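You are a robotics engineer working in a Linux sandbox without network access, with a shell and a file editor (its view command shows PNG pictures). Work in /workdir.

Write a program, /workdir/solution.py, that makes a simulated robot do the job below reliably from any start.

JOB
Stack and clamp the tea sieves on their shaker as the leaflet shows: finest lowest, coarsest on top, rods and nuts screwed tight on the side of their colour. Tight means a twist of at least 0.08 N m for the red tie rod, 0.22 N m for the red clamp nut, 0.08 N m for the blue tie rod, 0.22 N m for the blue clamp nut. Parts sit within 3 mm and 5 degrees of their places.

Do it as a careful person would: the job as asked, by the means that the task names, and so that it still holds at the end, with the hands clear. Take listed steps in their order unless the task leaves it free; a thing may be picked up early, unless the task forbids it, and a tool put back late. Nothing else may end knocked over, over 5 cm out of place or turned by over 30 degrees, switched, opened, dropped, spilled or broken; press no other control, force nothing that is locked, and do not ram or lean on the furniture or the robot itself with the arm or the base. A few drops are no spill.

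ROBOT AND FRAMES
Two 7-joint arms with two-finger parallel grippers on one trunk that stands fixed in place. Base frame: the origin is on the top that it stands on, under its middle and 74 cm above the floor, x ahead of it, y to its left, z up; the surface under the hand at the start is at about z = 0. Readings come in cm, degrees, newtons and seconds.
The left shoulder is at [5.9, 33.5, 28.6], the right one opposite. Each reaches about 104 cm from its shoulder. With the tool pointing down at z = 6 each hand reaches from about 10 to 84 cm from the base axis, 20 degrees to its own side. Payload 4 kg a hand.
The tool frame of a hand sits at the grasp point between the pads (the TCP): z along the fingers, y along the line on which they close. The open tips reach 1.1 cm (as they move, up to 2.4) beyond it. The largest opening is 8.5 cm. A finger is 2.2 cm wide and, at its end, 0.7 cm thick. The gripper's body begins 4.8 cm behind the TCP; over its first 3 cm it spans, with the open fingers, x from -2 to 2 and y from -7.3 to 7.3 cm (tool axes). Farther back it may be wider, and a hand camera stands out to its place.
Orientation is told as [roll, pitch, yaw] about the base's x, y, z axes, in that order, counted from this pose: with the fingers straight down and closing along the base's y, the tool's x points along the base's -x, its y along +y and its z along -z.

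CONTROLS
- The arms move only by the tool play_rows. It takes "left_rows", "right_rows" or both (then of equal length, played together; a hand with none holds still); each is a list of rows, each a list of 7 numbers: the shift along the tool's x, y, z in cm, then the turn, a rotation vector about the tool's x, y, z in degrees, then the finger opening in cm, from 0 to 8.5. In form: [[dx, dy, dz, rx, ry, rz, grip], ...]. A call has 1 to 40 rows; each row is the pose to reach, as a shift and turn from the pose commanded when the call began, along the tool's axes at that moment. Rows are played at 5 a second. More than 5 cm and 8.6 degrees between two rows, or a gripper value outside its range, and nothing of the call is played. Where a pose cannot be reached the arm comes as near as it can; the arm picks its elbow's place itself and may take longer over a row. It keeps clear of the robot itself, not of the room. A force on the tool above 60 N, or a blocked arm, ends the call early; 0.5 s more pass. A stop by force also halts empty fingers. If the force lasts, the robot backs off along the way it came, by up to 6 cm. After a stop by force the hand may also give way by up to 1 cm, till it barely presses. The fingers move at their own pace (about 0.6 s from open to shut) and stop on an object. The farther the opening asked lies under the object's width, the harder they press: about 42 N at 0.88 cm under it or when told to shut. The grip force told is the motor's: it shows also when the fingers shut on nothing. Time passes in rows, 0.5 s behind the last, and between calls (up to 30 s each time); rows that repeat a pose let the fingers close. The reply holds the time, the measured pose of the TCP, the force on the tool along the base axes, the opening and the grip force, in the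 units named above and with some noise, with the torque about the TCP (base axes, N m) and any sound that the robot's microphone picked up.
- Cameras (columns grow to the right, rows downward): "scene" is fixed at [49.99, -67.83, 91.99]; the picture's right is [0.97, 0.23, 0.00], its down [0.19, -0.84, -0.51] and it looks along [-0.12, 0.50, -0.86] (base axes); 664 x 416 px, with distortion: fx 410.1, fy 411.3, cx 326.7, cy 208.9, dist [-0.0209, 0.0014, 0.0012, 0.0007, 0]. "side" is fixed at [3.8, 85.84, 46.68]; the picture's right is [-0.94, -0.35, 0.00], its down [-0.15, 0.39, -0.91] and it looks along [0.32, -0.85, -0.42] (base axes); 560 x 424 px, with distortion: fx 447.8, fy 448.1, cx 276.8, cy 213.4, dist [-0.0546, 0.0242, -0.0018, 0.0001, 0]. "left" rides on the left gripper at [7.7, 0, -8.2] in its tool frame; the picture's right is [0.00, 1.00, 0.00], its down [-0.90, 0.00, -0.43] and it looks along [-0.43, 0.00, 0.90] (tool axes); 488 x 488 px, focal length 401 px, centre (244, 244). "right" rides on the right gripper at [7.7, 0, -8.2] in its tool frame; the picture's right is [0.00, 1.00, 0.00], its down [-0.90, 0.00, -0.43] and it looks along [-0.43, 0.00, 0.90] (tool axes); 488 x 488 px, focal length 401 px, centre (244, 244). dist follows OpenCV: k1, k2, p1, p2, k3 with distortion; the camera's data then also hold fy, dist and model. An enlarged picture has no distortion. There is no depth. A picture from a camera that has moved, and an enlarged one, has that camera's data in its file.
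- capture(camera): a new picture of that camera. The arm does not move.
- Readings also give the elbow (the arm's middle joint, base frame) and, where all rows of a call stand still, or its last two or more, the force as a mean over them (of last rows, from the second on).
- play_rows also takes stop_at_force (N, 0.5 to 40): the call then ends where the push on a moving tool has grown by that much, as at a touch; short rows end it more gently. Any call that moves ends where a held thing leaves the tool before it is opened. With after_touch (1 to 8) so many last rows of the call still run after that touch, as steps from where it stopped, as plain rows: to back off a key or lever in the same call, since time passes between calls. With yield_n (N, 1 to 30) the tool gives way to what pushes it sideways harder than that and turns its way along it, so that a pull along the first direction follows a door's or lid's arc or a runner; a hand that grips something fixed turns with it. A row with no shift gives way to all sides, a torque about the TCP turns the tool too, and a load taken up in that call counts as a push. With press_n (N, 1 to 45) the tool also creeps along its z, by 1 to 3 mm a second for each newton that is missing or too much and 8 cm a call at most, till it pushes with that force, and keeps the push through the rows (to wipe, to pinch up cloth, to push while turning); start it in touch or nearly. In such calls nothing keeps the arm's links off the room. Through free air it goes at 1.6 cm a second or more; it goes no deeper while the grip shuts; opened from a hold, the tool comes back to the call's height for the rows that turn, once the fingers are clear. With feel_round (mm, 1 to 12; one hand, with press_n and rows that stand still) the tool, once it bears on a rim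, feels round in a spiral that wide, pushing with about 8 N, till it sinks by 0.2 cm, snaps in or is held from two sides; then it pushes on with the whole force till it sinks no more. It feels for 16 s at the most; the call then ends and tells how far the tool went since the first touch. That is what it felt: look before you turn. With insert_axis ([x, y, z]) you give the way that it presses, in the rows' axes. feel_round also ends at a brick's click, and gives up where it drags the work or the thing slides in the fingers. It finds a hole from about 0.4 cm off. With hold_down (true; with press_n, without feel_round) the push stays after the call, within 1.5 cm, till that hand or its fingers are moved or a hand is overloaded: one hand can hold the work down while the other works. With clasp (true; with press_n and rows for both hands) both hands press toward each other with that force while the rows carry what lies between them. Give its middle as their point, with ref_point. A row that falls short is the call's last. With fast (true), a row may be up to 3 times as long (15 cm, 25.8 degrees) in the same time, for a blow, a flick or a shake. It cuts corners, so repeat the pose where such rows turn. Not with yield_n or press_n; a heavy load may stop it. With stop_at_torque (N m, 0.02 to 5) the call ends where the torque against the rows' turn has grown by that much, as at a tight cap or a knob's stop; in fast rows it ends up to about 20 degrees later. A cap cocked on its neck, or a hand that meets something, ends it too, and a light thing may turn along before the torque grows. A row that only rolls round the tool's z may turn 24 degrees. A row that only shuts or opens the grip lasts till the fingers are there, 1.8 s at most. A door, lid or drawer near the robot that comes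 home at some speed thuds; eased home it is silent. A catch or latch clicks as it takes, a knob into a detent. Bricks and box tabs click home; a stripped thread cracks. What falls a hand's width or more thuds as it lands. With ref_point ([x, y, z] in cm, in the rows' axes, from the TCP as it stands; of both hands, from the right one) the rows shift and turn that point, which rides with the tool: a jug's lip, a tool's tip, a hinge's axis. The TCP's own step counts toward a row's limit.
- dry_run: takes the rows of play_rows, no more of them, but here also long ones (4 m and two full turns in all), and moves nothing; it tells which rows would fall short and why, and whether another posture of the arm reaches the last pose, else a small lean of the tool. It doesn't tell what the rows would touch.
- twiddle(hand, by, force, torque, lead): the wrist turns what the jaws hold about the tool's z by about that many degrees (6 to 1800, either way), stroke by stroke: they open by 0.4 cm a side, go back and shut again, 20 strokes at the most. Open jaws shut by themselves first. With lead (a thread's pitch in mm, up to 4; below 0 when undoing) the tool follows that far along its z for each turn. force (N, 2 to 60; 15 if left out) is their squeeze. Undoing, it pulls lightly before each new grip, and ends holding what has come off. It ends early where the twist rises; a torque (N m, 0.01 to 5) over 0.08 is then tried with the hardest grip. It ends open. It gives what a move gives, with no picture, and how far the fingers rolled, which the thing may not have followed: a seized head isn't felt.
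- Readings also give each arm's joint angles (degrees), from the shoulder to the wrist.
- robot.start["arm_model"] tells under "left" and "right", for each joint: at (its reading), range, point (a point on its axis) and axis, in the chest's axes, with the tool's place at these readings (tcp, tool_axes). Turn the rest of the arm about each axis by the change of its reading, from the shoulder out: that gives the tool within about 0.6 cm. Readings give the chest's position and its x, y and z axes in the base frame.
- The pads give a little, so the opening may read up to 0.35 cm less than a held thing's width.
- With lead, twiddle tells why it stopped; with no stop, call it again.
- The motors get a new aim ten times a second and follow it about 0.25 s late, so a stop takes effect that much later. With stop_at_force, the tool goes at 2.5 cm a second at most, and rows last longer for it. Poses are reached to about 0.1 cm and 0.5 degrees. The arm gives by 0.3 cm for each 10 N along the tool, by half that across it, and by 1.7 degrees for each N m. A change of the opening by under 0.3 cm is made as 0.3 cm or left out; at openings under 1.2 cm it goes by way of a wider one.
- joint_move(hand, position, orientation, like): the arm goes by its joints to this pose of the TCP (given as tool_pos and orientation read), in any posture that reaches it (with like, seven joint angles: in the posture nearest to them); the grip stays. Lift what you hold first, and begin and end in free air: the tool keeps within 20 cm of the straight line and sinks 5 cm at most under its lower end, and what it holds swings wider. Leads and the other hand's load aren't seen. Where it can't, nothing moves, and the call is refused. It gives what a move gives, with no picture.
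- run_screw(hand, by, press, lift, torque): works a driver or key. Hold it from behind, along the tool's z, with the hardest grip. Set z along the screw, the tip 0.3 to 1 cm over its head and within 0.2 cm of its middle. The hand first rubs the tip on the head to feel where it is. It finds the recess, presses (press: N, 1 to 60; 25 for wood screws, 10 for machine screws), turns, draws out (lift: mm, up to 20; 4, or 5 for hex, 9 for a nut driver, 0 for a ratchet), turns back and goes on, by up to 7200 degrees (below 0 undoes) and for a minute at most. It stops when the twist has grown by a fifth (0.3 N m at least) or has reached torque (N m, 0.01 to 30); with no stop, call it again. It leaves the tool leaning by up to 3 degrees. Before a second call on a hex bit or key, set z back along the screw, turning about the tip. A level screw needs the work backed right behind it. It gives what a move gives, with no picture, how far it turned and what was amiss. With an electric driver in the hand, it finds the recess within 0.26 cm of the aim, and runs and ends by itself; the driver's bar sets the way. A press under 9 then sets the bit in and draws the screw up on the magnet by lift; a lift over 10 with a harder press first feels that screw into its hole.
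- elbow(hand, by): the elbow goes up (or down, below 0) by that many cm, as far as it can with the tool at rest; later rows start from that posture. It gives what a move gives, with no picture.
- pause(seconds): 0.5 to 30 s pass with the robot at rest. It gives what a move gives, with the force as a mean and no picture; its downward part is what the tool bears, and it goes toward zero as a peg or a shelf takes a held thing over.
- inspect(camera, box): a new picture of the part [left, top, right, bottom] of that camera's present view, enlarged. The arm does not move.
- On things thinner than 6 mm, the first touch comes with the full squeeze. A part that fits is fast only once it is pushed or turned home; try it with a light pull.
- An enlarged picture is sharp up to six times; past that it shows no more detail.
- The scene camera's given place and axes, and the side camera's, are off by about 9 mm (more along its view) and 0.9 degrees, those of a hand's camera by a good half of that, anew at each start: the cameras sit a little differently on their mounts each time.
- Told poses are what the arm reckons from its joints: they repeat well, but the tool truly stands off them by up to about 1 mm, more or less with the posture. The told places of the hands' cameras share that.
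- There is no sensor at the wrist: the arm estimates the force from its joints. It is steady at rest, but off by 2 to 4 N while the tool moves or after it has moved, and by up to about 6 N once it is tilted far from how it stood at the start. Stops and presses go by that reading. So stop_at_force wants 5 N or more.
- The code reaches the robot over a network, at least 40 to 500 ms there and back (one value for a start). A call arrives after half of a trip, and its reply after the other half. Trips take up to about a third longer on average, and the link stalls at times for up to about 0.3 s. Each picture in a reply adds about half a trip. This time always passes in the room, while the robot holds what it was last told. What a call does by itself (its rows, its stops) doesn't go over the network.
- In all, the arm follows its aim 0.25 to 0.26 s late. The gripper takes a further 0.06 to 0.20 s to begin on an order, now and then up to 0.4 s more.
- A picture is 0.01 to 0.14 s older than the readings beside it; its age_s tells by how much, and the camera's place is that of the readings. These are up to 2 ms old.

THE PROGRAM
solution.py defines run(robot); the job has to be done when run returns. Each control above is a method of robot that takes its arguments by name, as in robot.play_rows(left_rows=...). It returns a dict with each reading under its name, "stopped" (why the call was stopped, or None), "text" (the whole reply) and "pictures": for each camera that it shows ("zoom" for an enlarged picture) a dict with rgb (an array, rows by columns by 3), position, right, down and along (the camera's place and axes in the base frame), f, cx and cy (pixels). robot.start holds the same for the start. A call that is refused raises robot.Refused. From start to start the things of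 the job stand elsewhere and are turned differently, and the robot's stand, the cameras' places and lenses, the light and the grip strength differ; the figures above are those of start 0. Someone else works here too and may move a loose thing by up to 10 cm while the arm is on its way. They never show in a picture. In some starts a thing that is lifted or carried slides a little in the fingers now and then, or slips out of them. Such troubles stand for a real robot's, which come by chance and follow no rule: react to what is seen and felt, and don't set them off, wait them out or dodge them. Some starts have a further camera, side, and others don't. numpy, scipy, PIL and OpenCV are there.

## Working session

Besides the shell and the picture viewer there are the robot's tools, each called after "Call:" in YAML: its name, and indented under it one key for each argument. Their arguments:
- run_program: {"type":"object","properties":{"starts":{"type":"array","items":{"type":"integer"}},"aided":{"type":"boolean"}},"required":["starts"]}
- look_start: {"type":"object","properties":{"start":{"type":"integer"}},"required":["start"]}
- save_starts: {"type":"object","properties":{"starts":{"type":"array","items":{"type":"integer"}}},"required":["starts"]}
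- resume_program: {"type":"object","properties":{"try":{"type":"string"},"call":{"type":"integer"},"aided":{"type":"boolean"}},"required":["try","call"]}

Start 0 reads:
clock: 0.0
left_tool_pos: [42.1, 18.56, 29.59]
left_orientation: [0.0, 0.0, 0.0]
left_wrist_force: [0.0, 0.0, 0.0]
left_wrist_torque: [0.0, 0.0, 0.0]
left_finger_gap: 8.53
left_grip_force: 0.0
left_joint angles: [-11.0, 16.6, -42.6, 93.9, 11.6, 74.1, 146.4]
left_elbow: [17.2, 35.89, 68.99]
right_tool_pos: [43.97, -13.43, 31.25]
right_orientation: [0.0, 0.0, 0.0]
right_wrist_force: [0.0, 0.0, 0.0]
right_wrist_torque: [0.0, 0.0, 0.0]
right_finger_gap: 8.53
right_grip_force: 0.1
right_joint angles: [-0.7, 21.1, -40.3, 84.7, 13.7, 79.1, 139.8]
right_elbow: [20.8, -33.89, 68.0]
chest position: [-0.0, -0.01, 28.58]
chest axes: [[1.0, -0.0002, 0.0], [0.0002, 1.0, 0.0], [0.0, 0.0, 1.0]]
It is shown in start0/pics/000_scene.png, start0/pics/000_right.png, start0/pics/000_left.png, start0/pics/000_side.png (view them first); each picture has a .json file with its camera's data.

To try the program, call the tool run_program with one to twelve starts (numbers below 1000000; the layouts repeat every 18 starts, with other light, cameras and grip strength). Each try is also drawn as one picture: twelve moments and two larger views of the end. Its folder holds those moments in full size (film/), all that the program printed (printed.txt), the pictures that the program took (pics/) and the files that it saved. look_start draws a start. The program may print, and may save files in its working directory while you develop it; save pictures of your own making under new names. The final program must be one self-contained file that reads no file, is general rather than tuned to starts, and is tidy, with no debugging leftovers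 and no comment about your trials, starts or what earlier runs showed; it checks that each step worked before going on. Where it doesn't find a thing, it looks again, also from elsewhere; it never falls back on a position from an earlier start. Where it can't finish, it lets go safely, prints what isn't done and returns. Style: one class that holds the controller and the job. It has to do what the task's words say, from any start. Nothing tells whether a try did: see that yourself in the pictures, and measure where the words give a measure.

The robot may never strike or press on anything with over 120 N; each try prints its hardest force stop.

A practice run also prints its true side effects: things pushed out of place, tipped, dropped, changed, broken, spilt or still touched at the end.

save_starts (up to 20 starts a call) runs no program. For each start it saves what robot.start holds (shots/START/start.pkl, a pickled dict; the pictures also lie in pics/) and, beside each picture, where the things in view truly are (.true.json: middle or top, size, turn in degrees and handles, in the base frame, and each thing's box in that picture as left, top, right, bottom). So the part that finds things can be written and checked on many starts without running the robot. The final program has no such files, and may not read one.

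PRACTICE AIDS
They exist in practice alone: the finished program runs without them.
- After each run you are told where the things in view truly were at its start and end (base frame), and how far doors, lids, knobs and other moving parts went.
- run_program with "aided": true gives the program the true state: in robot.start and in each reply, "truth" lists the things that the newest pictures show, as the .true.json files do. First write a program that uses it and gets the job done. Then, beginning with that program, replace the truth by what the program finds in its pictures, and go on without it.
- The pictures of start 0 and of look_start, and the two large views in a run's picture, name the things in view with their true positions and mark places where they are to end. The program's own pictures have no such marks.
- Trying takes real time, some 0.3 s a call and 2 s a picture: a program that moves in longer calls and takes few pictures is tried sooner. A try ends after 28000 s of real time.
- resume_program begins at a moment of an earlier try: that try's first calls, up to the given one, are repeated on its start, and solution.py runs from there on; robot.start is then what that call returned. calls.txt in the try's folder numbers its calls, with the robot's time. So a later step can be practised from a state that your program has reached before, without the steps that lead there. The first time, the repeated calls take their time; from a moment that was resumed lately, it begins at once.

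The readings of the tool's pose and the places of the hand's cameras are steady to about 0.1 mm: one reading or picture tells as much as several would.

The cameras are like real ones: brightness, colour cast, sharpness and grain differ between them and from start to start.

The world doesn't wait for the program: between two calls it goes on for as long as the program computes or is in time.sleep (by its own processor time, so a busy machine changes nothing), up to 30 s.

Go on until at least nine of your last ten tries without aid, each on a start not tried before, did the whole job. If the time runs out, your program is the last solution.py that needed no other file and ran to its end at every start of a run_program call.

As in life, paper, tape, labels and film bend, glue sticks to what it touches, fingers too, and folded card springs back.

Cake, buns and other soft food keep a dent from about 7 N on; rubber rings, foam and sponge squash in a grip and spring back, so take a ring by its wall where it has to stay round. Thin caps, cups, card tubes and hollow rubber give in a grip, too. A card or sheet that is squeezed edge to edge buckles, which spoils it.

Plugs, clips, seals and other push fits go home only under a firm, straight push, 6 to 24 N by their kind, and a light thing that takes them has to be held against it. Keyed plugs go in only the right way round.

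```bash
cd /workdir && ls -laR . | head -60 && cat start0/pics/*.json && nproc && free -g && python3 -c "import cv2, scipy, numpy; print(cv2.__version__, scipy.__version__, numpy.__version__)"
```

```text
.:
total 16
drwxr-xr-x  4 agent agent 4096 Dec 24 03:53 .
drwxr-xr-x 22 root  root  4096 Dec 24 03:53 ..
drwxr-xr-x  2 agent agent 4096 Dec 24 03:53 pics
drwxr-xr-x  3 agent agent 4096 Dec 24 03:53 start0

./pics:
total 8
drwxr-xr-x 2 agent agent 4096 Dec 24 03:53 .
drwxr-xr-x 4 agent agent 4096 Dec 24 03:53 ..

./start0:
total 12
drwxr-xr-x 3 agent agent 4096 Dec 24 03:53 .
drwxr-xr-x 4 agent agent 4096 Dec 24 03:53 ..
drwxr-xr-x 2 agent agent 4096 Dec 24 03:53 pics

./start0/pics:
total 1336
drwxr-xr-x 2 agent agent   4096 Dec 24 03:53 .
drwxr-xr-x 3 agent agent   4096 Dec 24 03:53 ..
-rw-r--r-- 1 agent agent    186 Jan  1  1970 000_left.json
-rw-r--r-- 1 agent agent 323553 Jan  1  1970 000_left.png
-rw-r--r-- 1 agent agent    193 Jan  1  1970 000_right.json
-rw-r--r-- 1 agent agent 266663 Jan  1  1970 000_right.png
-rw-r--r-- 1 agent agent    271 Jan  1  1970 000_scene.json
-rw-r--r-- 1 agent agent 393528 Jan  1  1970 000_scene.png
-rw-r--r-- 1 agent agent    273 Jan  1  1970 000_side.json
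-rw-r--r-- 1 agent agent 348872 Jan  1  1970 000_side.png
{"position": [34.39, 18.6, 37.75], "right": [0.0002, 1.0, 0.0002], "down": [0.9023, -0.0003, 0.431], "along": [0.431, 0.0, -0.9023], "f": 401.1, "cx": 244.0, "cy": 244.0, "age_s": 0.017}{"position": [36.24, -13.52, 39.3], "right": [-0.0001, 1.0, 0.0007], "down": [0.9024, -0.0001, 0.4309], "along": [0.4309, 0.0006, -0.9024], "f": 401.1, "cx": 244.0, "cy": 244.0, "age_s": 0.045}{"position": [49.99, -67.83, 91.99], "right": [0.9741, 0.2262, 0.0], "down": [0.1945, -0.8377, -0.5103], "along": [-0.1154, 0.4971, -0.86], "f": 410.1, "cx": 326.7, "cy": 208.9, "fy": 411.3, "dist": [-0.0209, 0.0014, 0.0012, 0.0007, 0], "model": "radial", "age_s": 0.067}{"position": [3.8, 85.84, 46.68], "right": [-0.9361, -0.3517, 0.0], "down": [-0.1474, 0.3924, -0.9079], "along": [0.3193, -0.8499, -0.4192], "f": 447.8, "cx": 276.8, "cy": 213.4, "fy": 448.1, "dist": [-0.0546, 0.0242, -0.0018, 0.0001, 0], "model": "radial", "age_s": 0.087}2
               total        used        free      shared  buff/cache   available
Mem:               3           0           3           0           0           3
Swap:              0           0           0
4.12.0 1.16.1 2.3.5
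```

View /workdir/start0/pics/000_scene.png

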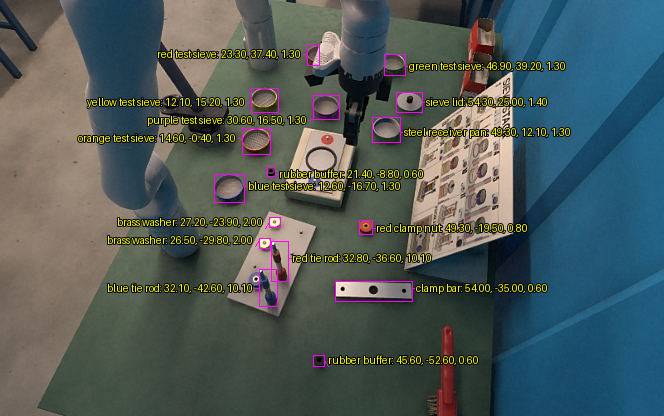

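View /workdir/start0/pics/000_right.png

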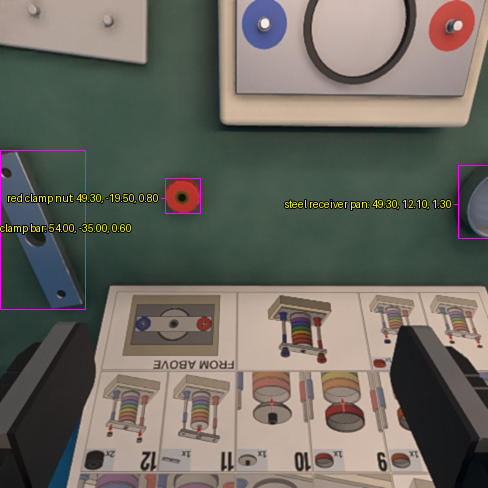

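View /workdir/start0/pics/000_left.png

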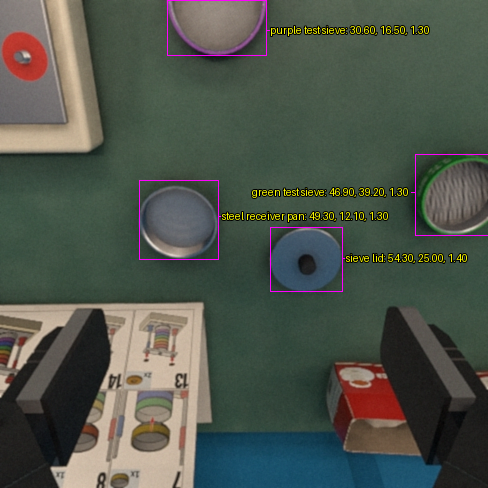

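View /workdir/start0/pics/000_side.png

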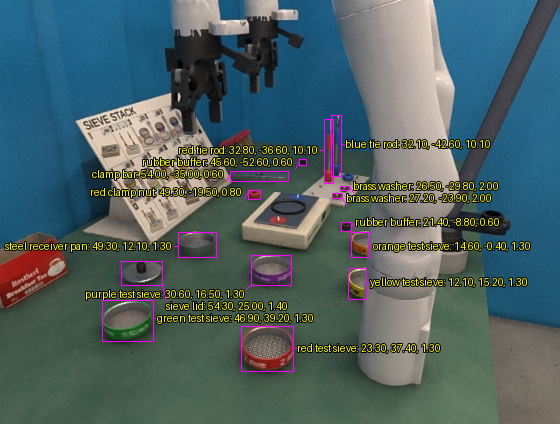

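Call:
save_starts:
  starts: [0,1,2,3,4,5,6,7,8,9,10,11,12,13,14,15,16,17]

```text
shots/0: start.pkl, pics/000_scene.true.json, pics/000_right.true.json, pics/000_left.true.json, pics/000_side.true.json
shots/1: start.pkl, pics/000_scene.true.json, pics/000_right.true.json, pics/000_left.true.json, pics/000_side.true.json
shots/2: start.pkl, pics/000_scene.true.json, pics/000_right.true.json, pics/000_left.true.json, pics/000_side.true.json
shots/3: start.pkl, pics/000_scene.true.json, pics/000_right.true.json, pics/000_left.true.json, pics/000_side.true.json
shots/4: start.pkl, pics/000_scene.true.json, pics/000_right.true.json, pics/000_left.true.json, pics/000_side.true.json
shots/5: start.pkl, pics/000_scene.true.json, pics/000_right.true.json, pics/000_left.true.json, pics/000_side.true.json
shots/6: start.pkl, pics/000_scene.true.json, pics/000_right.true.json, pics/000_left.true.json, pics/000_side.true.json
shots/7: start.pkl, pics/000_scene.true.json, pics/000_right.true.json, pics/000_left.true.json, pics/000_side.true.json
shots/8: start.pkl, pics/000_scene.true.json, pics/000_right.true.json, pics/000_left.true.json, pics/000_side.true.json
shots/9: start.pkl, pics/000_scene.true.json, pics/000_right.true.json, pics/000_left.true.json, pics/000_side.true.json
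shots/10: start.pkl, pics/000_scene.true.json, pics/000_right.true.json, pics/000_left.true.json, pics/000_side.true.json
shots/11: start.pkl, pics/000_scene.true.json, pics/000_right.true.json, pics/000_left.true.json, pics/000_side.true.json
shots/12: start.pkl, pics/000_scene.true.json, pics/000_right.true.json, pics/000_left.true.json, pics/000_side.true.json
shots/13: start.pkl, pics/000_scene.true.json, pics/000_right.true.json, pics/000_left.true.json, pics/000_side.true.json
shots/14: start.pkl, pics/000_scene.true.json, pics/000_right.true.json, pics/000_left.true.json, pics/000_side.true.json
shots/15: start.pkl, pics/000_scene.true.json, pics/000_right.true.json, pics/000_left.true.json, pics/000_side.true.json
shots/16: start.pkl, pics/000_scene.true.json, pics/000_right.true.json, pics/000_left.true.json, pics/000_side.true.json
shots/17: start.pkl, pics/000_scene.true.json, pics/000_right.true.json, pics/000_left.true.json, pics/000_side.true.json
```

```bash
cd /workdir && ls shots/0 shots/0/pics && python3 -c "
import json
d=json.load(open('shots/0/pics/000_scene.true.json'))
print(type(d))
for t in (d if isinstance(d,list) else d.items()): print(t)
"; python3 -c "
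import pickle
s=pickle.load(open('shots/0/start.pkl','rb'))
for k,v in s.items():
    if k!='pictures': print(k,':',v)
for k,v in s['pictures'].items(): print(k,{a:(b if a!='rgb' else b.shape) for a,b in v.items()})
"
```

```text
shots/0:
pics
start.pkl

shots/0/pics:
000_left.json
000_left.png
000_left.true.json
000_right.json
000_right.png
000_right.true.json
000_scene.json
000_scene.png
000_scene.true.json
000_side.json
000_side.png
000_side.true.json
<class 'dict'>
('time_s', 0.0)
('things', [{'name': 'steel receiver pan', 'centre': [49.3, 12.1, 1.3], 'size': [7.6, 7.6, 2.5], 'yaw': 22.0, 'tilt': 0, 'foot_top_z': [0.0, 2.5], 'box': [372, 117, 400, 142]}, {'name': 'purple test sieve', 'centre': [30.6, 16.5, 1.3], 'size': [7.6, 7.6, 2.5], 'yaw': -61.0, 'tilt': 0, 'foot_top_z': [0.0, 2.5], 'box': [313, 95, 339, 119]}, {'name': 'blue test sieve', 'centre': [12.6, -16.7, 1.3], 'size': [7.6, 7.6, 2.5], 'yaw': -77.0, 'tilt': 0, 'foot_top_z': [0.0, 2.5], 'box': [214, 174, 244, 202]}, {'name': 'green test sieve', 'centre': [46.9, 39.2, 1.3], 'size': [7.6, 7.6, 2.5], 'yaw': 13.0, 'tilt': 0, 'foot_top_z': [0.0, 2.5], 'box': [384, 54, 405, 75]}, {'name': 'yellow test sieve', 'centre': [12.1, 15.2, 1.3], 'size': [7.6, 7.6, 2.5], 'yaw': 90.0, 'tilt': 0, 'foot_top_z': [0.0, 2.5], 'box': [251, 88, 278, 112]}, {'name': 'orange test sieve', 'centre': [14.6, -0.4, 1.3], 'size': [7.6, 7.6, 2.5], 'yaw': 48.0, 'tilt': 0, 'foot_top_z': [0.0, 2.5], 'box': [242, 128, 270, 154]}, {'name': 'red test sieve', 'centre': [23.3, 37.4, 1.3], 'size': [7.6, 7.6, 2.5], 'yaw': 124.0, 'tilt': 0, 'foot_top_z': [0.0, 2.5], 'box': [307, 45, 319, 65]}, {'name': 'sieve lid', 'centre': [54.3, 25.0, 1.4], 'size': [7.6, 7.6, 2.7], 'yaw': -168.0, 'tilt': 0, 'foot_top_z': [0.0, 2.7], 'box': [396, 92, 422, 112]},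 {'name': 'clamp bar', 'centre': [54.0, -35.0, 0.6], 'size': [17.4, 3.6, 1.2], 'yaw': 11.0, 'tilt': 0, 'foot_top_z': [0.0, 1.2], 'box': [335, 281, 412, 301]}, {'name': 'rubber buffer', 'centre': [21.4, -8.8, 0.6], 'size': [2.2, 2.1, 1.2], 'yaw': 109.0, 'tilt': 0, 'foot_top_z': [0.0, 1.2], 'box': [267, 167, 275, 176]}, {'name': 'brass washer', 'centre': [27.2, -23.9, 2.0], 'size': [2.6, 2.5, 0.4], 'yaw': -97.0, 'tilt': 0, 'foot_top_z': [1.8, 2.2], 'box': [269, 217, 280, 227]}, {'name': 'rubber buffer', 'centre': [45.6, -52.6, 0.6], 'size': [2.2, 2.1, 1.2], 'yaw': 87.0, 'tilt': 0, 'foot_top_z': [0.0, 1.2], 'box': [313, 355, 324, 366]}, {'name': 'brass washer', 'centre': [26.5, -29.8, 2.0], 'size': [2.6, 2.5, 0.4], 'yaw': -97.0, 'tilt': 0, 'foot_top_z': [1.8, 2.2], 'box': [259, 238, 270, 248]}, {'name': 'red tie rod', 'centre': [32.8, -36.6, 10.1], 'size': [2.4, 2.4, 18.3], 'yaw': -97.0, 'tilt': 0, 'foot_top_z': [1.0, 19.3], 'box': [271, 241, 288, 281]}, {'name': 'blue tie rod', 'centre': [32.1, -42.6, 10.1], 'size': [2.4, 2.4, 18.3], 'yaw': -97.0, 'tilt': 0, 'foot_top_z': [1.0, 19.3], 'box': [259, 269, 277, 306]}, {'name': 'red clamp nut', 'centre': [49.3, -19.5, 0.8], 'size': [3.4, 3.2, 1.6], 'yaw': 146.0, 'tilt': 0, 'foot_top_z': [0.0, 1.6], 'box': [359, 220, 372, 234]}])
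stopped : None
text : clock: 0.0
left_tool_pos: [42.1, 18.56, 29.59]
left_orientation: [0.0, 0.0, 0.0]
left_wrist_force: [0.0, 0.0, 0.0]
left_wrist_torque: [0.0, 0.0, 0.0]
left_finger_gap: 8.53
left_grip_force: 0.0
left_joint angles: [-11.0, 16.6, -42.6, 93.9, 11.6, 74.1, 146.4]
left_elbow: [17.2, 35.89, 68.99]
right_tool_pos: [43.97, -13.43, 31.25]
right_orientation: [0.0, 0.0, 0.0]
right_wrist_force: [0.0, 0.0, 0.0]
right_wrist_torque: [0.0, 0.0, 0.0]
right_finger_gap: 8.53
right_grip_force: 0.1
right_joint angles: [-0.7, 21.1, -40.3, 84.7, 13.7, 79.1, 139.8]
right_elbow: [20.8, -33.89, 68.0]
chest position: [-0.0, -0.01, 28.58]
chest axes: [[1.0, -0.0002, 0.0], [0.0002, 1.0, 0.0], [0.0, 0.0, 1.0]]
clock : 0.0
left_tool_pos : [42.1, 18.56, 29.59]
left_orientation : [0.0, 0.0, 0.0]
left_wrist_force : [0.0, 0.0, 0.0]
left_wrist_torque : [0.0, 0.0, 0.0]
left_finger_gap : 8.53
left_grip_force : 0.0
left_joint angles : [-11.0, 16.6, -42.6, 93.9, 11.6, 74.1, 146.4]
left_elbow : [17.2, 35.89, 68.99]
right_tool_pos : [43.97, -13.43, 31.25]
right_orientation : [0.0, 0.0, 0.0]
right_wrist_force : [0.0, 0.0, 0.0]
right_wrist_torque : [0.0, 0.0, 0.0]
right_finger_gap : 8.53
right_grip_force : 0.1
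right_joint angles : [-0.7, 21.1, -40.3, 84.7, 13.7, 79.1, 139.8]
right_elbow : [20.8, -33.89, 68.0]
chest position : [-0.0, -0.01, 28.58]
chest axes : [[1.0, -0.0002, 0.0], [0.0002, 1.0, 0.0], [0.0, 0.0, 1.0]]
arm_model : {'left': {'at': [-10.98, 16.57, -42.62, 93.89, 11.58, 74.07, 146.36], 'range': [[-175.0, 175.0], [-126.0, 126.0], [-175.0, 175.0], [2.0, 145.0], [-175.0, 175.0], [-117.0, 117.0], [-175.0, 175.0]], 'point': [[6.0, 33.0, -12.83], [5.9, 33.53, 0.0], [11.67, 35.3, 20.17], [17.24, 35.9, 40.45], [33.61, 24.26, 34.86], [42.08, 18.6, 31.95], [42.07, 18.58, 15.21]], 'axis': [[0.0, 0.0, -1.0], [-0.1905, 0.9817, 0.0], [0.28, 0.0543, 0.9585], [0.4969, 0.846, -0.1931], [0.8005, -0.5328, -0.2744], [0.554, 0.8325, -0.0002], [-0.0001, -0.0001, -1.0]], 'slides': [False, False, False, False, False, False, False], 'tcp': [42.07, 18.58, 1.0], 'tool_axes': [[-1.0, 0.0001, 0.0001], [0.0001, 1.0, -0.0001], [-0.0001, -0.0001, -1.0]]}, 'right': {'at': [-0.75, 21.13, -40.26, 84.74, 13.7, 79.14, 139.84], 'range': [[-175.0, 175.0], [-126.0, 126.0], [-175.0, 175.0], [2.0, 145.0], [-175.0, 175.0], [-117.0, 117.0], [-175.0, 175.0]], 'point': [[6.0, -33.0, -12.83], [5.99, -33.54, 0.0], [13.57, -34.27, 19.63], [20.77, -33.88, 39.4], [36.03, -20.18, 35.62], [43.97, -13.45, 33.63], [43.95, -13.44, 16.88]], 'axis': [[0.0, 0.0, 1.0], [0.013, 0.9999, 0.0], [-0.3604, 0.0047, -0.9328], [-0.5928, 0.771, 0.2329], [-0.7502, -0.6337, 0.1884], [-0.6453, 0.764, 0.0003], [0.0002, -0.0003, 1.0]], 'slides': [False, False, False, False, False, False, False], 'tcp': [43.95, -13.43, 2.68], 'tool_axes': [[-1.0, -0.0004, 0.0002], [-0.0004, 1.0, 0.0003], [-0.0002, 0.0003, -1.0]]}}
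scene {'position': array([ 49.99, -67.83,  91.99]), 'right': array([0.9741, 0.2262, 0.    ]), 'down': array([ 0.1945, -0.8377, -0.5103]), 'along': array([-0.1154,  0.4971, -0.86  ]), 'f': 410.1, 'cx': 326.7, 'cy': 208.9, 'fy': 411.3, 'dist': array([-0.0209,  0.0014,  0.0012,  0.0007,  0.    ]), 'model': 'radial', 'age_s': 0.067, 'rgb': (416, 664, 3)}
right {'position': array([ 36.24, -13.52,  39.3 ]), 'right': array([-1.e-04,  1.e+00,  7.e-04]), 'down': array([ 9.024e-01, -1.000e-04,  4.309e-01]), 'along': array([ 4.309e-01,  6.000e-04, -9.024e-01]), 'f': 401.1, 'cx': 244.0, 'cy': 244.0, 'age_s': 0.045, 'rgb': (488, 488, 3)}
left {'position': array([34.39, 18.6 , 37.75]), 'right': array([2.e-04, 1.e+00, 2.e-04]), 'down': array([ 9.023e-01, -3.000e-04,  4.310e-01]), 'along': array([ 0.431 ,  0.    , -0.9023]), 'f': 401.1, 'cx': 244.0, 'cy': 244.0, 'age_s': 0.017, 'rgb': (488, 488, 3)}
side {'position': array([ 3.8 , 85.84, 46.68]), 'right': array([-0.9361, -0.3517,  0.    ]), 'down': array([-0.1474,  0.3924, -0.9079]), 'along': array([ 0.3193, -0.8499, -0.4192]), 'f': 447.8, 'cx': 276.8, 'cy': 213.4, 'fy': 448.1, 'dist': array([-0.0546,  0.0242, -0.0018,  0.0001,  0.    ]), 'model': 'radial', 'age_s': 0.087, 'rgb': (424, 560, 3)}
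```

```bash
cd /workdir && mkdir -p dev && python3 -c "
from PIL import Image
for g in range(3):
    M=Image.new('RGB',(664*3,416*2))
    for k in range(6):
        im=Image.open(f'shots/{g*6+k}/pics/000_scene.png')
        print(im.size)
        M.paste(im,((k%3)*664,(k//3)*416))
    M.save(f'dev/scenes{g}.png')
"; python3 -c "
import json,glob
for s in range(18):
    T={}
    for f in glob.glob(f'shots/{s}/pics/*.true.json'):
        for t in json.load(open(f))['things']:
            T[(t['name'],tuple(t['centre']))]=t
    print(s,len(T),' | '.join(f\"{k[0].replace(' test sieve','').replace('steel receiver ','').replace('clamp ','').replace('rubber ','').replace('brass ','').replace('tie ','')} {k[1][0]:.0f},{k[1][1]:.0f},{T[k]['foot_top_z'][0]}\" for k in sorted(T)))
"
```

```text
(664, 416)
(664, 416)
(664, 416)
(664, 416)
(664, 416)
(664, 416)
(664, 416)
(664, 416)
(664, 416)
(664, 416)
(664, 416)
(664, 416)
(664, 416)
(664, 416)
(664, 416)
(664, 416)
(664, 416)
(664, 416)
0 16 blue 13,-17,0.0 | blue rod 32,-43,1.0 | washer 26,-30,1.8 | washer 27,-24,1.8 | bar 54,-35,0.0 | green 47,39,0.0 | orange 15,-0,0.0 | purple 31,16,0.0 | red nut 49,-20,0.0 | red 23,37,0.0 | red rod 33,-37,1.0 | buffer 21,-9,0.0 | buffer 46,-53,0.0 | sieve lid 54,25,0.0 | pan 49,12,0.0 | yellow 12,15,0.0
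1 16 blue 15,14,0.0 | blue rod 33,-23,1.0 | washer 25,-6,1.8 | washer 25,-12,1.8 | bar 48,-14,0.0 | green 42,63,0.0 | orange 49,8,0.0 | purple 30,33,0.0 | red nut 35,-2,-0.3 | red 9,62,0.0 | red rod 32,-17,1.0 | buffer 15,-8,0.0 | buffer 36,-29,0.0 | sieve lid 47,50,0.0 | pan 49,29,0.0 | yellow 22,47,0.0
2 16 blue 21,34,0.0 | blue rod 35,-33,1.0 | washer 28,-21,1.8 | washer 29,-15,1.8 | bar 51,-13,0.0 | green 20,22,0.0 | orange 50,14,0.0 | purple 44,47,0.0 | red nut 50,4,0.0 | red 36,34,0.0 | red rod 35,-27,1.0 | buffer 8,-25,0.0 | buffer 43,-15,0.0 | sieve lid 54,34,0.0 | pan 39,23,0.0 | yellow 18,6,0.0
3 16 blue 15,4,0.0 | blue rod 38,-38,1.0 | washer 29,-21,1.8 | washer 30,-27,1.8 | bar 49,-7,0.0 | green 42,42,0.0 | orange 33,13,0.0 | purple 35,27,0.0 | red nut 20,-38,0.0 | red 24,39,0.0 | red rod 37,-32,1.0 | buffer 13,-8,0.0 | buffer 23,-5,0.0 | sieve lid 54,29,0.0 | pan 56,13,0.0 | yellow 22,27,0.0
4 16 blue 15,1,0.0 | blue rod 29,-44,1.0 | washer 22,-32,1.8 | washer 23,-26,1.8 | bar 50,1,0.0 | green 28,45,0.0 | orange 32,17,0.0 | purple 36,30,0.0 | red nut 47,6,-0.6 | red 20,31,0.0 | red rod 29,-38,1.0 | buffer 24,-39,1.0 | buffer 48,-43,0.0 | sieve lid 54,33,0.0 | pan 56,21,0.0 | yellow 21,13,0.0
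5 16 blue 32,18,0.0 | blue rod 28,-39,1.0 | washer 20,-22,1.8 | washer 20,-28,1.8 | bar 38,-23,0.0 | green 31,41,0.0 | orange 48,-2,0.0 | purple 31,29,0.0 | red nut 12,1,0.0 | red 18,44,0.0 | red rod 27,-33,1.0 | buffer 45,-37,0.0 | buffer 54,-30,0.0 | sieve lid 49,39,0.0 | pan 42,26,0.0 | yellow 18,18,0.0
6 16 blue 49,-6,0.0 | blue rod 32,-61,1.0 | washer 24,-44,1.8 | washer 24,-50,1.8 | bar 51,-33,0.0 | green 54,20,0.0 | orange 17,-11,0.0 | purple 30,-5,0.0 | red nut 41,-49,0.0 | red 15,19,0.0 | red rod 32,-56,1.0 | buffer 9,-43,0.0 | buffer 40,-44,0.0 | sieve lid 58,7,0.0 | pan 16,-22,0.0 | yellow 33,9,0.0
7 16 blue 19,17,0.0 | blue rod 34,-12,1.0 | washer 27,6,1.8 | washer 27,0,1.8 | bar 54,-3,0.0 | green 48,74,0.0 | orange 38,47,0.0 | purple 17,32,0.0 | red nut 50,-16,0.0 | red 10,66,0.0 | red rod 34,-6,1.0 | buffer 12,8,0.0 | buffer 42,8,0.0 | sieve lid 56,54,0.0 | pan 50,24,0.0 | yellow 23,54,0.0
8 16 blue nut 46,-14,0.0 | blue 13,-2,0.0 | blue rod 39,-54,1.0 | washer 31,-36,1.8 | washer 31,-42,1.8 | bar 14,-56,0.0 | green 29,14,0.0 | purple 17,14,0.0 | red nut 7,-11,0.0 | red 4,19,0.0 | red rod 39,-48,1.0 | buffer 9,-43,0.0 | buffer 27,-64,0.0 | sieve lid 45,20,0.0 | pan 45,5,0.0 | yellow 32,-1,0.0
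9 16 blue 15,-8,0.0 | blue rod 27,-53,1.0 | washer 22,-40,1.8 | washer 23,-34,1.8 | bar 42,-55,0.0 | green 31,28,0.0 | orange 46,-34,0.0 | purple 34,8,0.0 | red nut 15,-18,0.0 | red 9,17,0.0 | red rod 28,-48,1.0 | buffer 23,-24,0.0 | buffer 54,-41,0.0 | sieve lid 55,20,0.0 | pan 48,6,0.0 | yellow 21,11,0.0
10 16 blue 18,31,0.0 | blue rod 26,-19,1.0 | washer 17,-2,1.8 | washer 18,-8,1.8 | bar 20,-28,0.0 | green 41,59,0.0 | orange 14,19,0.0 | purple 37,46,0.0 | red nut 14,10,0.0 | red 13,57,0.0 | red rod 25,-13,1.0 | buffer 26,-2,1.0 | buffer 47,-1,0.0 | sieve lid 57,48,0.0 | pan 40,32,0.0 | yellow 24,44,0.0
11 16 blue 51,-9,0.0 | blue rod 34,-57,1.0 | washer 29,-44,1.8 | washer 30,-38,1.8 | bar 45,-44,0.0 | green 44,33,0.0 | orange 36,3,0.0 | purple 33,14,0.0 | red nut 51,-48,0.0 | red 8,20,0.0 | red rod 35,-51,1.0 | buffer 11,-20,0.0 | buffer 18,-34,0.0 | sieve lid 51,18,0.0 | pan 49,4,0.0 | yellow 14,4,0.0
12 16 blue 17,2,0.0 | blue rod 34,-53,1.0 | washer 26,-36,1.8 | washer 26,-42,1.8 | bar 47,-36,0.0 | green 45,32,0.0 | orange 28,14,0.0 | purple 40,18,0.0 | red nut 12,-23,0.0 | red 23,34,0.0 | red rod 34,-47,1.0 | buffer 47,-13,0.0 | buffer 49,-23,0.0 | sieve lid 60,15,0.0 | pan 19,-12,0.0 | yellow 13,16,0.0
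13 16 blue 18,-20,0.0 | blue rod 39,-60,1.0 | washer 31,-42,1.8 | washer 31,-48,1.8 | bar 21,-70,0.0 | green 34,19,0.0 | orange 37,-7,0.0 | purple 29,5,0.0 | red nut 50,-36,0.0 | red 15,12,0.0 | red rod 39,-54,1.0 | buffer 21,-42,0.0 | buffer 36,-49,1.0 | sieve lid 56,11,0.0 | pan 53,-6,0.0 | yellow 19,-9,0.0
14 16 blue 17,-12,0.0 | blue rod 34,-52,1.0 | washer 26,-40,1.8 | washer 26,-34,1.8 | bar 48,-22,0.0 | green 40,31,0.0 | orange 33,6,0.0 | purple 24,31,0.0 | red nut 53,-36,0.0 | red 28,18,0.0 | red rod 34,-46,1.0 | buffer 14,-60,0.0 | buffer 42,-37,0.0 | sieve lid 52,14,0.0 | pan 51,-5,0.0 | yellow 15,8,0.0
15 16 blue 13,-5,0.0 | blue rod 32,-54,1.0 | washer 22,-37,1.8 | washer 23,-43,1.8 | bar 45,-42,0.0 | green 36,27,0.0 | orange 33,3,0.0 | purple 32,14,0.0 | red nut 39,-37,0.0 | red 20,29,0.0 | red rod 31,-48,1.0 | buffer 40,-48,0.0 | buffer 53,-50,0.0 | sieve lid 57,23,0.0 | pan 47,9,0.0 | yellow 11,16,0.0
16 16 blue 35,25,0.0 | blue rod 33,-29,1.0 | washer 26,-17,1.8 | washer 26,-11,1.8 | bar 44,-40,0.0 | green 30,50,0.0 | orange 46,23,0.0 | purple 61,41,0.0 | red nut 49,7,0.0 | red 19,53,0.0 | red rod 33,-23,1.0 | buffer 41,-13,0.0 | buffer 41,-21,0.0 | sieve lid 44,38,0.0 | pan 52,-5,0.0 | yellow 19,35,0.0
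17 16 blue 15,-7,0.0 | blue rod 42,-57,1.0 | washer 38,-44,1.8 | washer 39,-38,1.8 | bar 50,-19,0.0 | green 30,28,0.0 | orange 36,3,0.0 | purple 34,15,0.0 | red nut 28,-42,0.0 | red 5,20,0.0 | red rod 43,-51,1.0 | buffer 20,-29,0.0 | buffer 53,-37,0.0 | sieve lid 48,22,0.0 | pan 49,-3,0.0 | yellow 22,14,0.0
```

View /workdir/dev/scenes0.png

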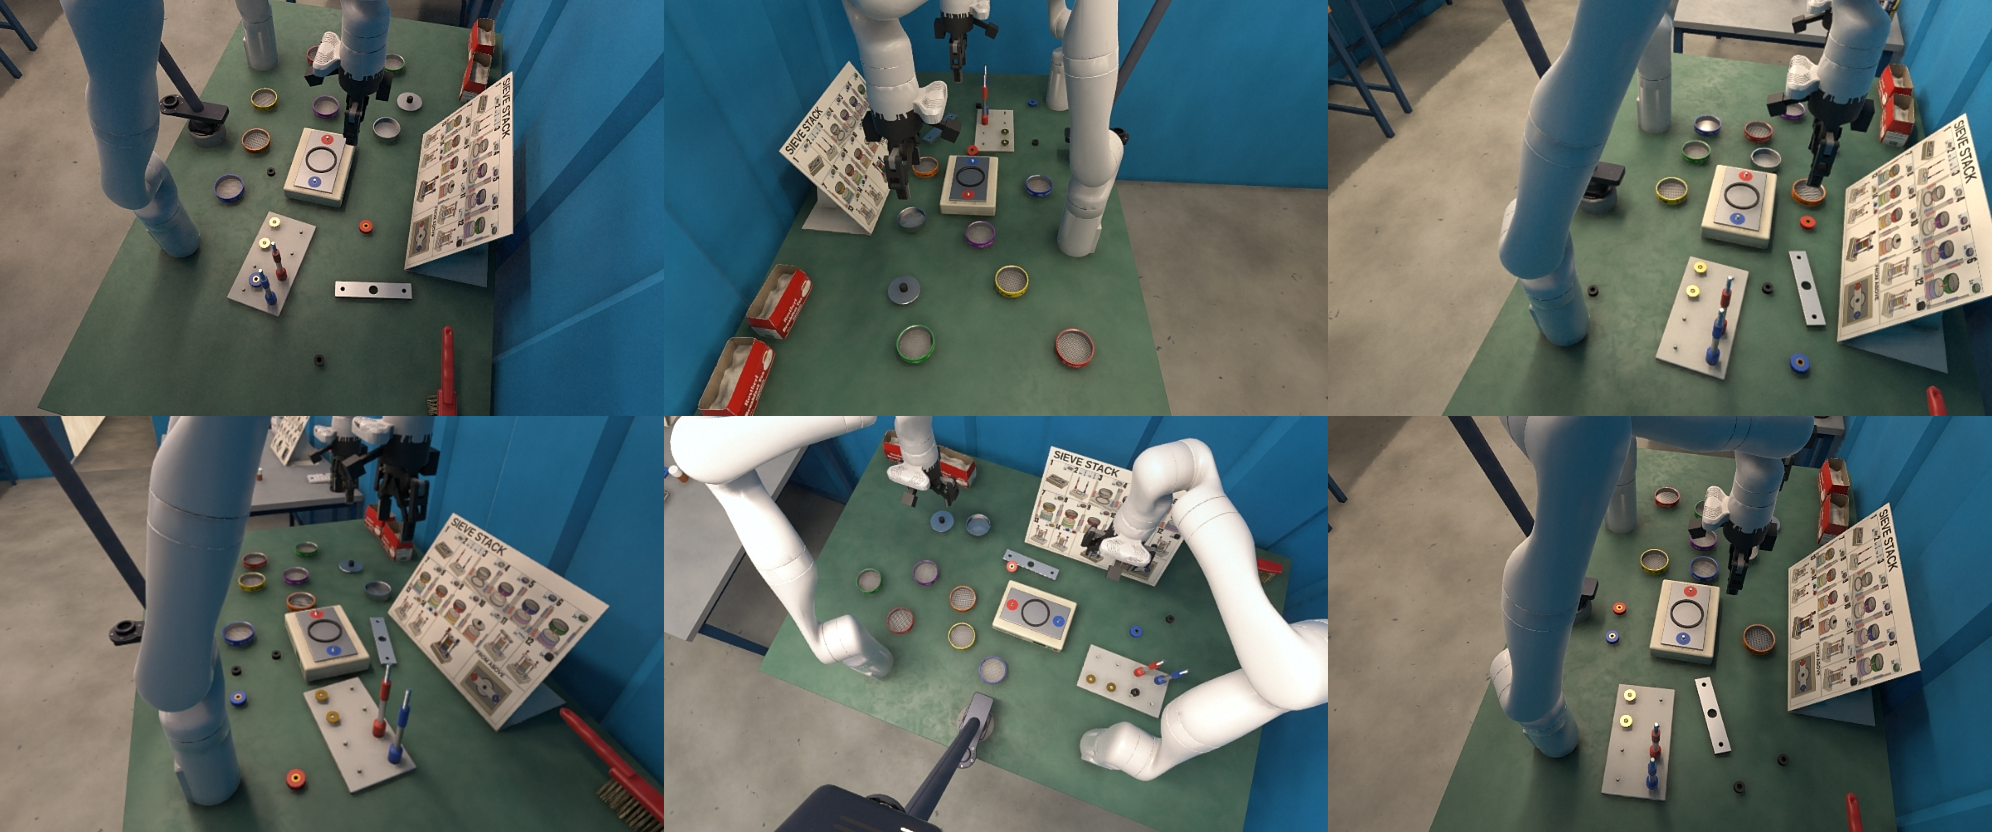

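View /workdir/dev/scenes1.png

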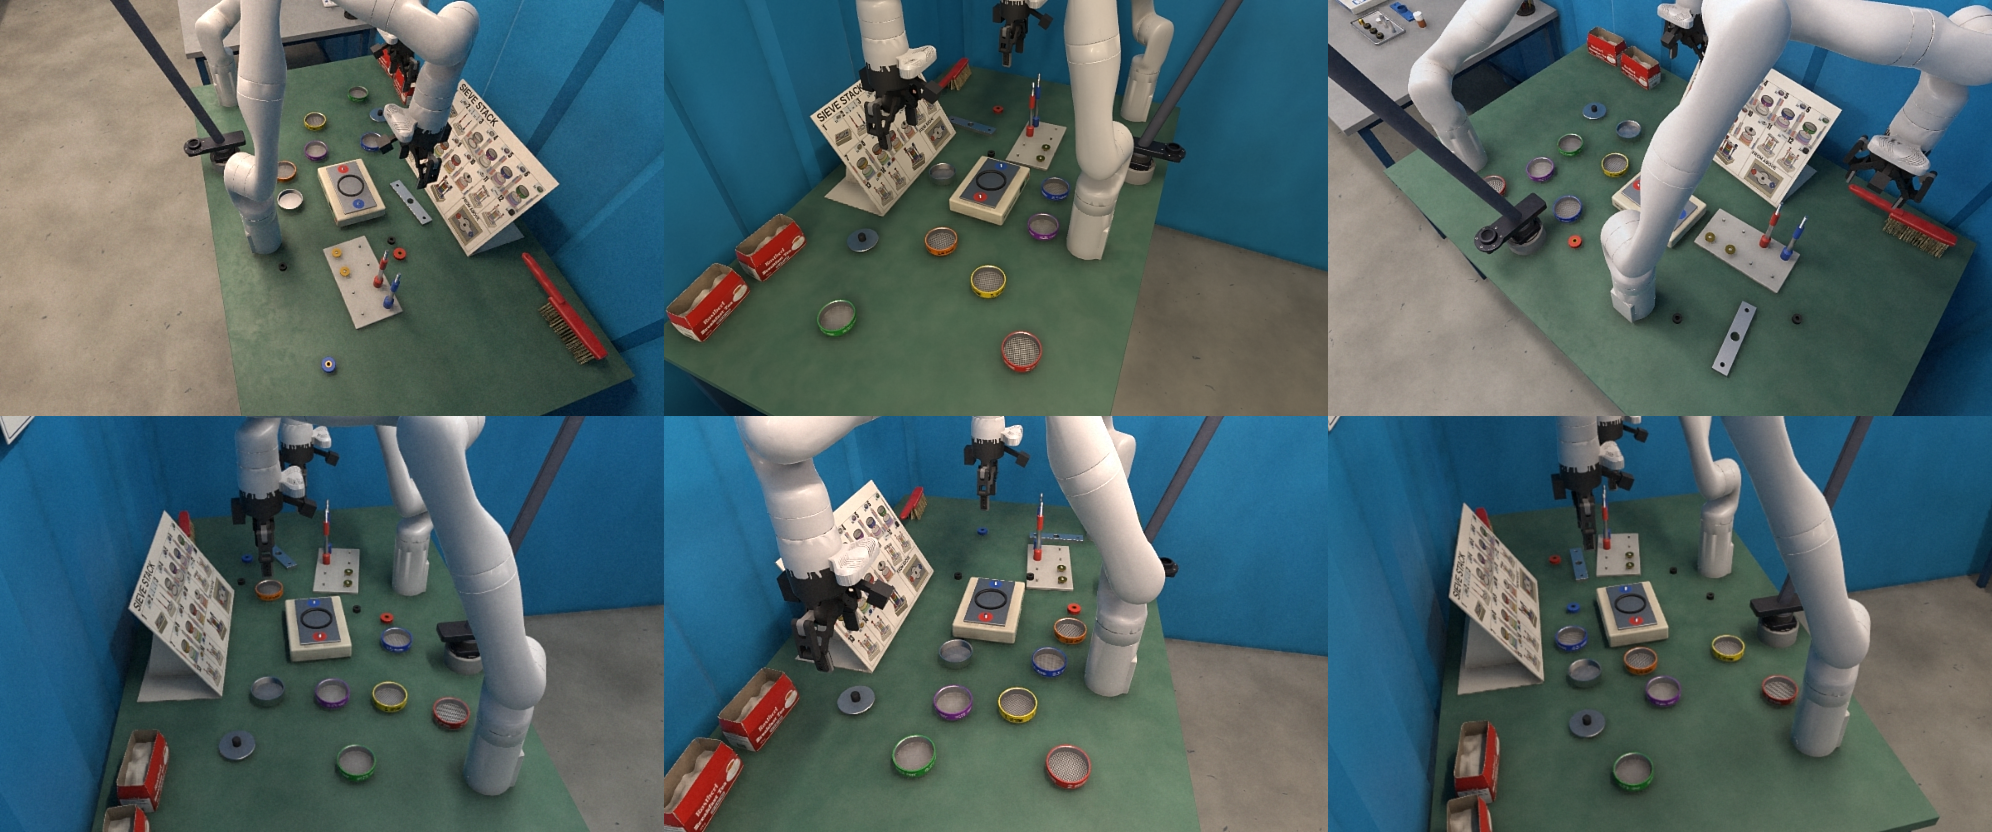

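View /workdir/dev/scenes2.png

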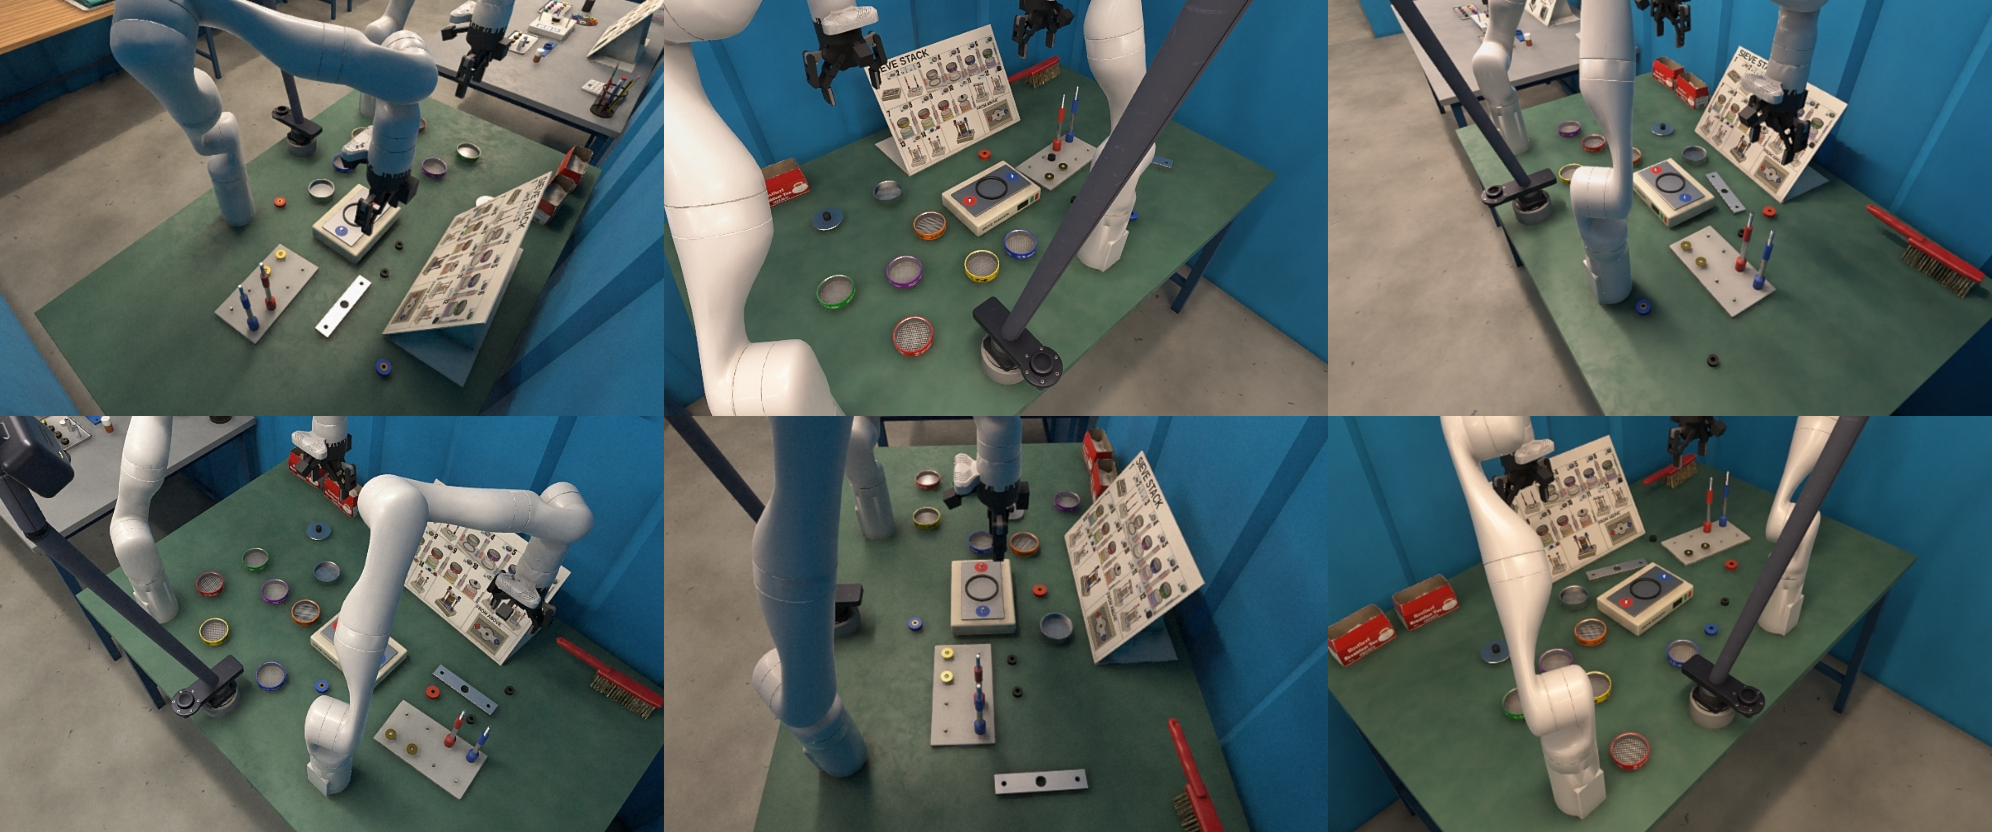

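```bash
cd /workdir && cat > dev/base.py <<'EOF'
import numpy as np, cv2, pickle, json
from scipy.spatial.transform import Rotation as Rot
R0=np.diag([-1.,1.,-1.])
def rpy(r,p,y): return Rot.from_euler('xyz',[r,p,y],degrees=True).as_matrix()@R0
class B:
    def __init__(s,robot):
        s.r=robot; s.last=robot.start; s.grip={h:min(8.5,s.last[h+'_finger_gap']) for h in('left','right')}
        for h in s.grip:
            if s.last[h+'_grip_force']>5: s.grip[h]=max(0,s.grip[h]-0.9)
    def pose(s,h): return np.array(s.last[h+'_tool_pos'],float), rpy(*s.last[h+'_orientation'])
    def call(s,name,**k):
        r=getattr(s.r,name)(**k)
        if 'left_tool_pos' in r: s.last=r
        return r
    def show(s,h,tag=''):
        l=s.last
        print(tag,'t',l['clock'],'p',l[h+'_tool_pos'],'o',l[h+'_orientation'],'F',l[h+'_wrist_force'],'T',l[h+'_wrist_torque'],'gap',l[h+'_finger_gap'],l[h+'_grip_force'],'q',l[h+'_joint angles'],'stop',l['stopped'])
    def move(s,h,p,R=None,grip=None,step=4.0,ang=8.0,**k):
        p0,Rc=s.pose(h)
        if R is None: R=Rc
        if grip is not None: s.grip[h]=grip
        d=Rc.T@(np.array(p)-p0); rv=Rot.from_matrix(Rc.T@R).as_rotvec(degrees=True)
        n=int(max(1,np.ceil(np.linalg.norm(d)/step),np.ceil(np.linalg.norm(rv)/ang)))
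        n=min(n,40)
        rows=[[*map(float,d*i/n),*map(float,rv*i/n),float(s.grip[h])] for i in range(1,n+1)]
        return s.call('play_rows',**{h+'_rows':rows},**k)
    def setgrip(s,h,g):
        s.grip[h]=g
        return s.call('play_rows',**{h+'_rows':[[0,0,0,0,0,0,g]]*2})
EOF
cat > dev/e1.py <<'EOF'
def run(robot):
    b=B(robot)
    print(robot.start.get('truth'))
    print([m for m in dir(robot) if not m.startswith('_')])
    r=b.move('right',[45,-14,33],rpy(0,-25,0)); print(r['text']); print(r.keys()); print(r['pictures'].keys())
    r=robot.capture(camera='right'); print(r['text']); print(r.keys())
    r=b.move('right',[45,-14,33],rpy(0,-42,0))
    r=robot.capture(camera='right')
    for box in ([60,0,260,200],[230,0,430,200],[60,130,260,330],[230,130,430,330]):
        r=robot.inspect(camera='right',box=box); print(r['text']); print({k:(v if k!='rgb' else v.shape) for k,v in r['pictures']['zoom'].items()})
EOF
cat dev/base.py dev/e1.py > solution.py
```

```text
(no output)
```

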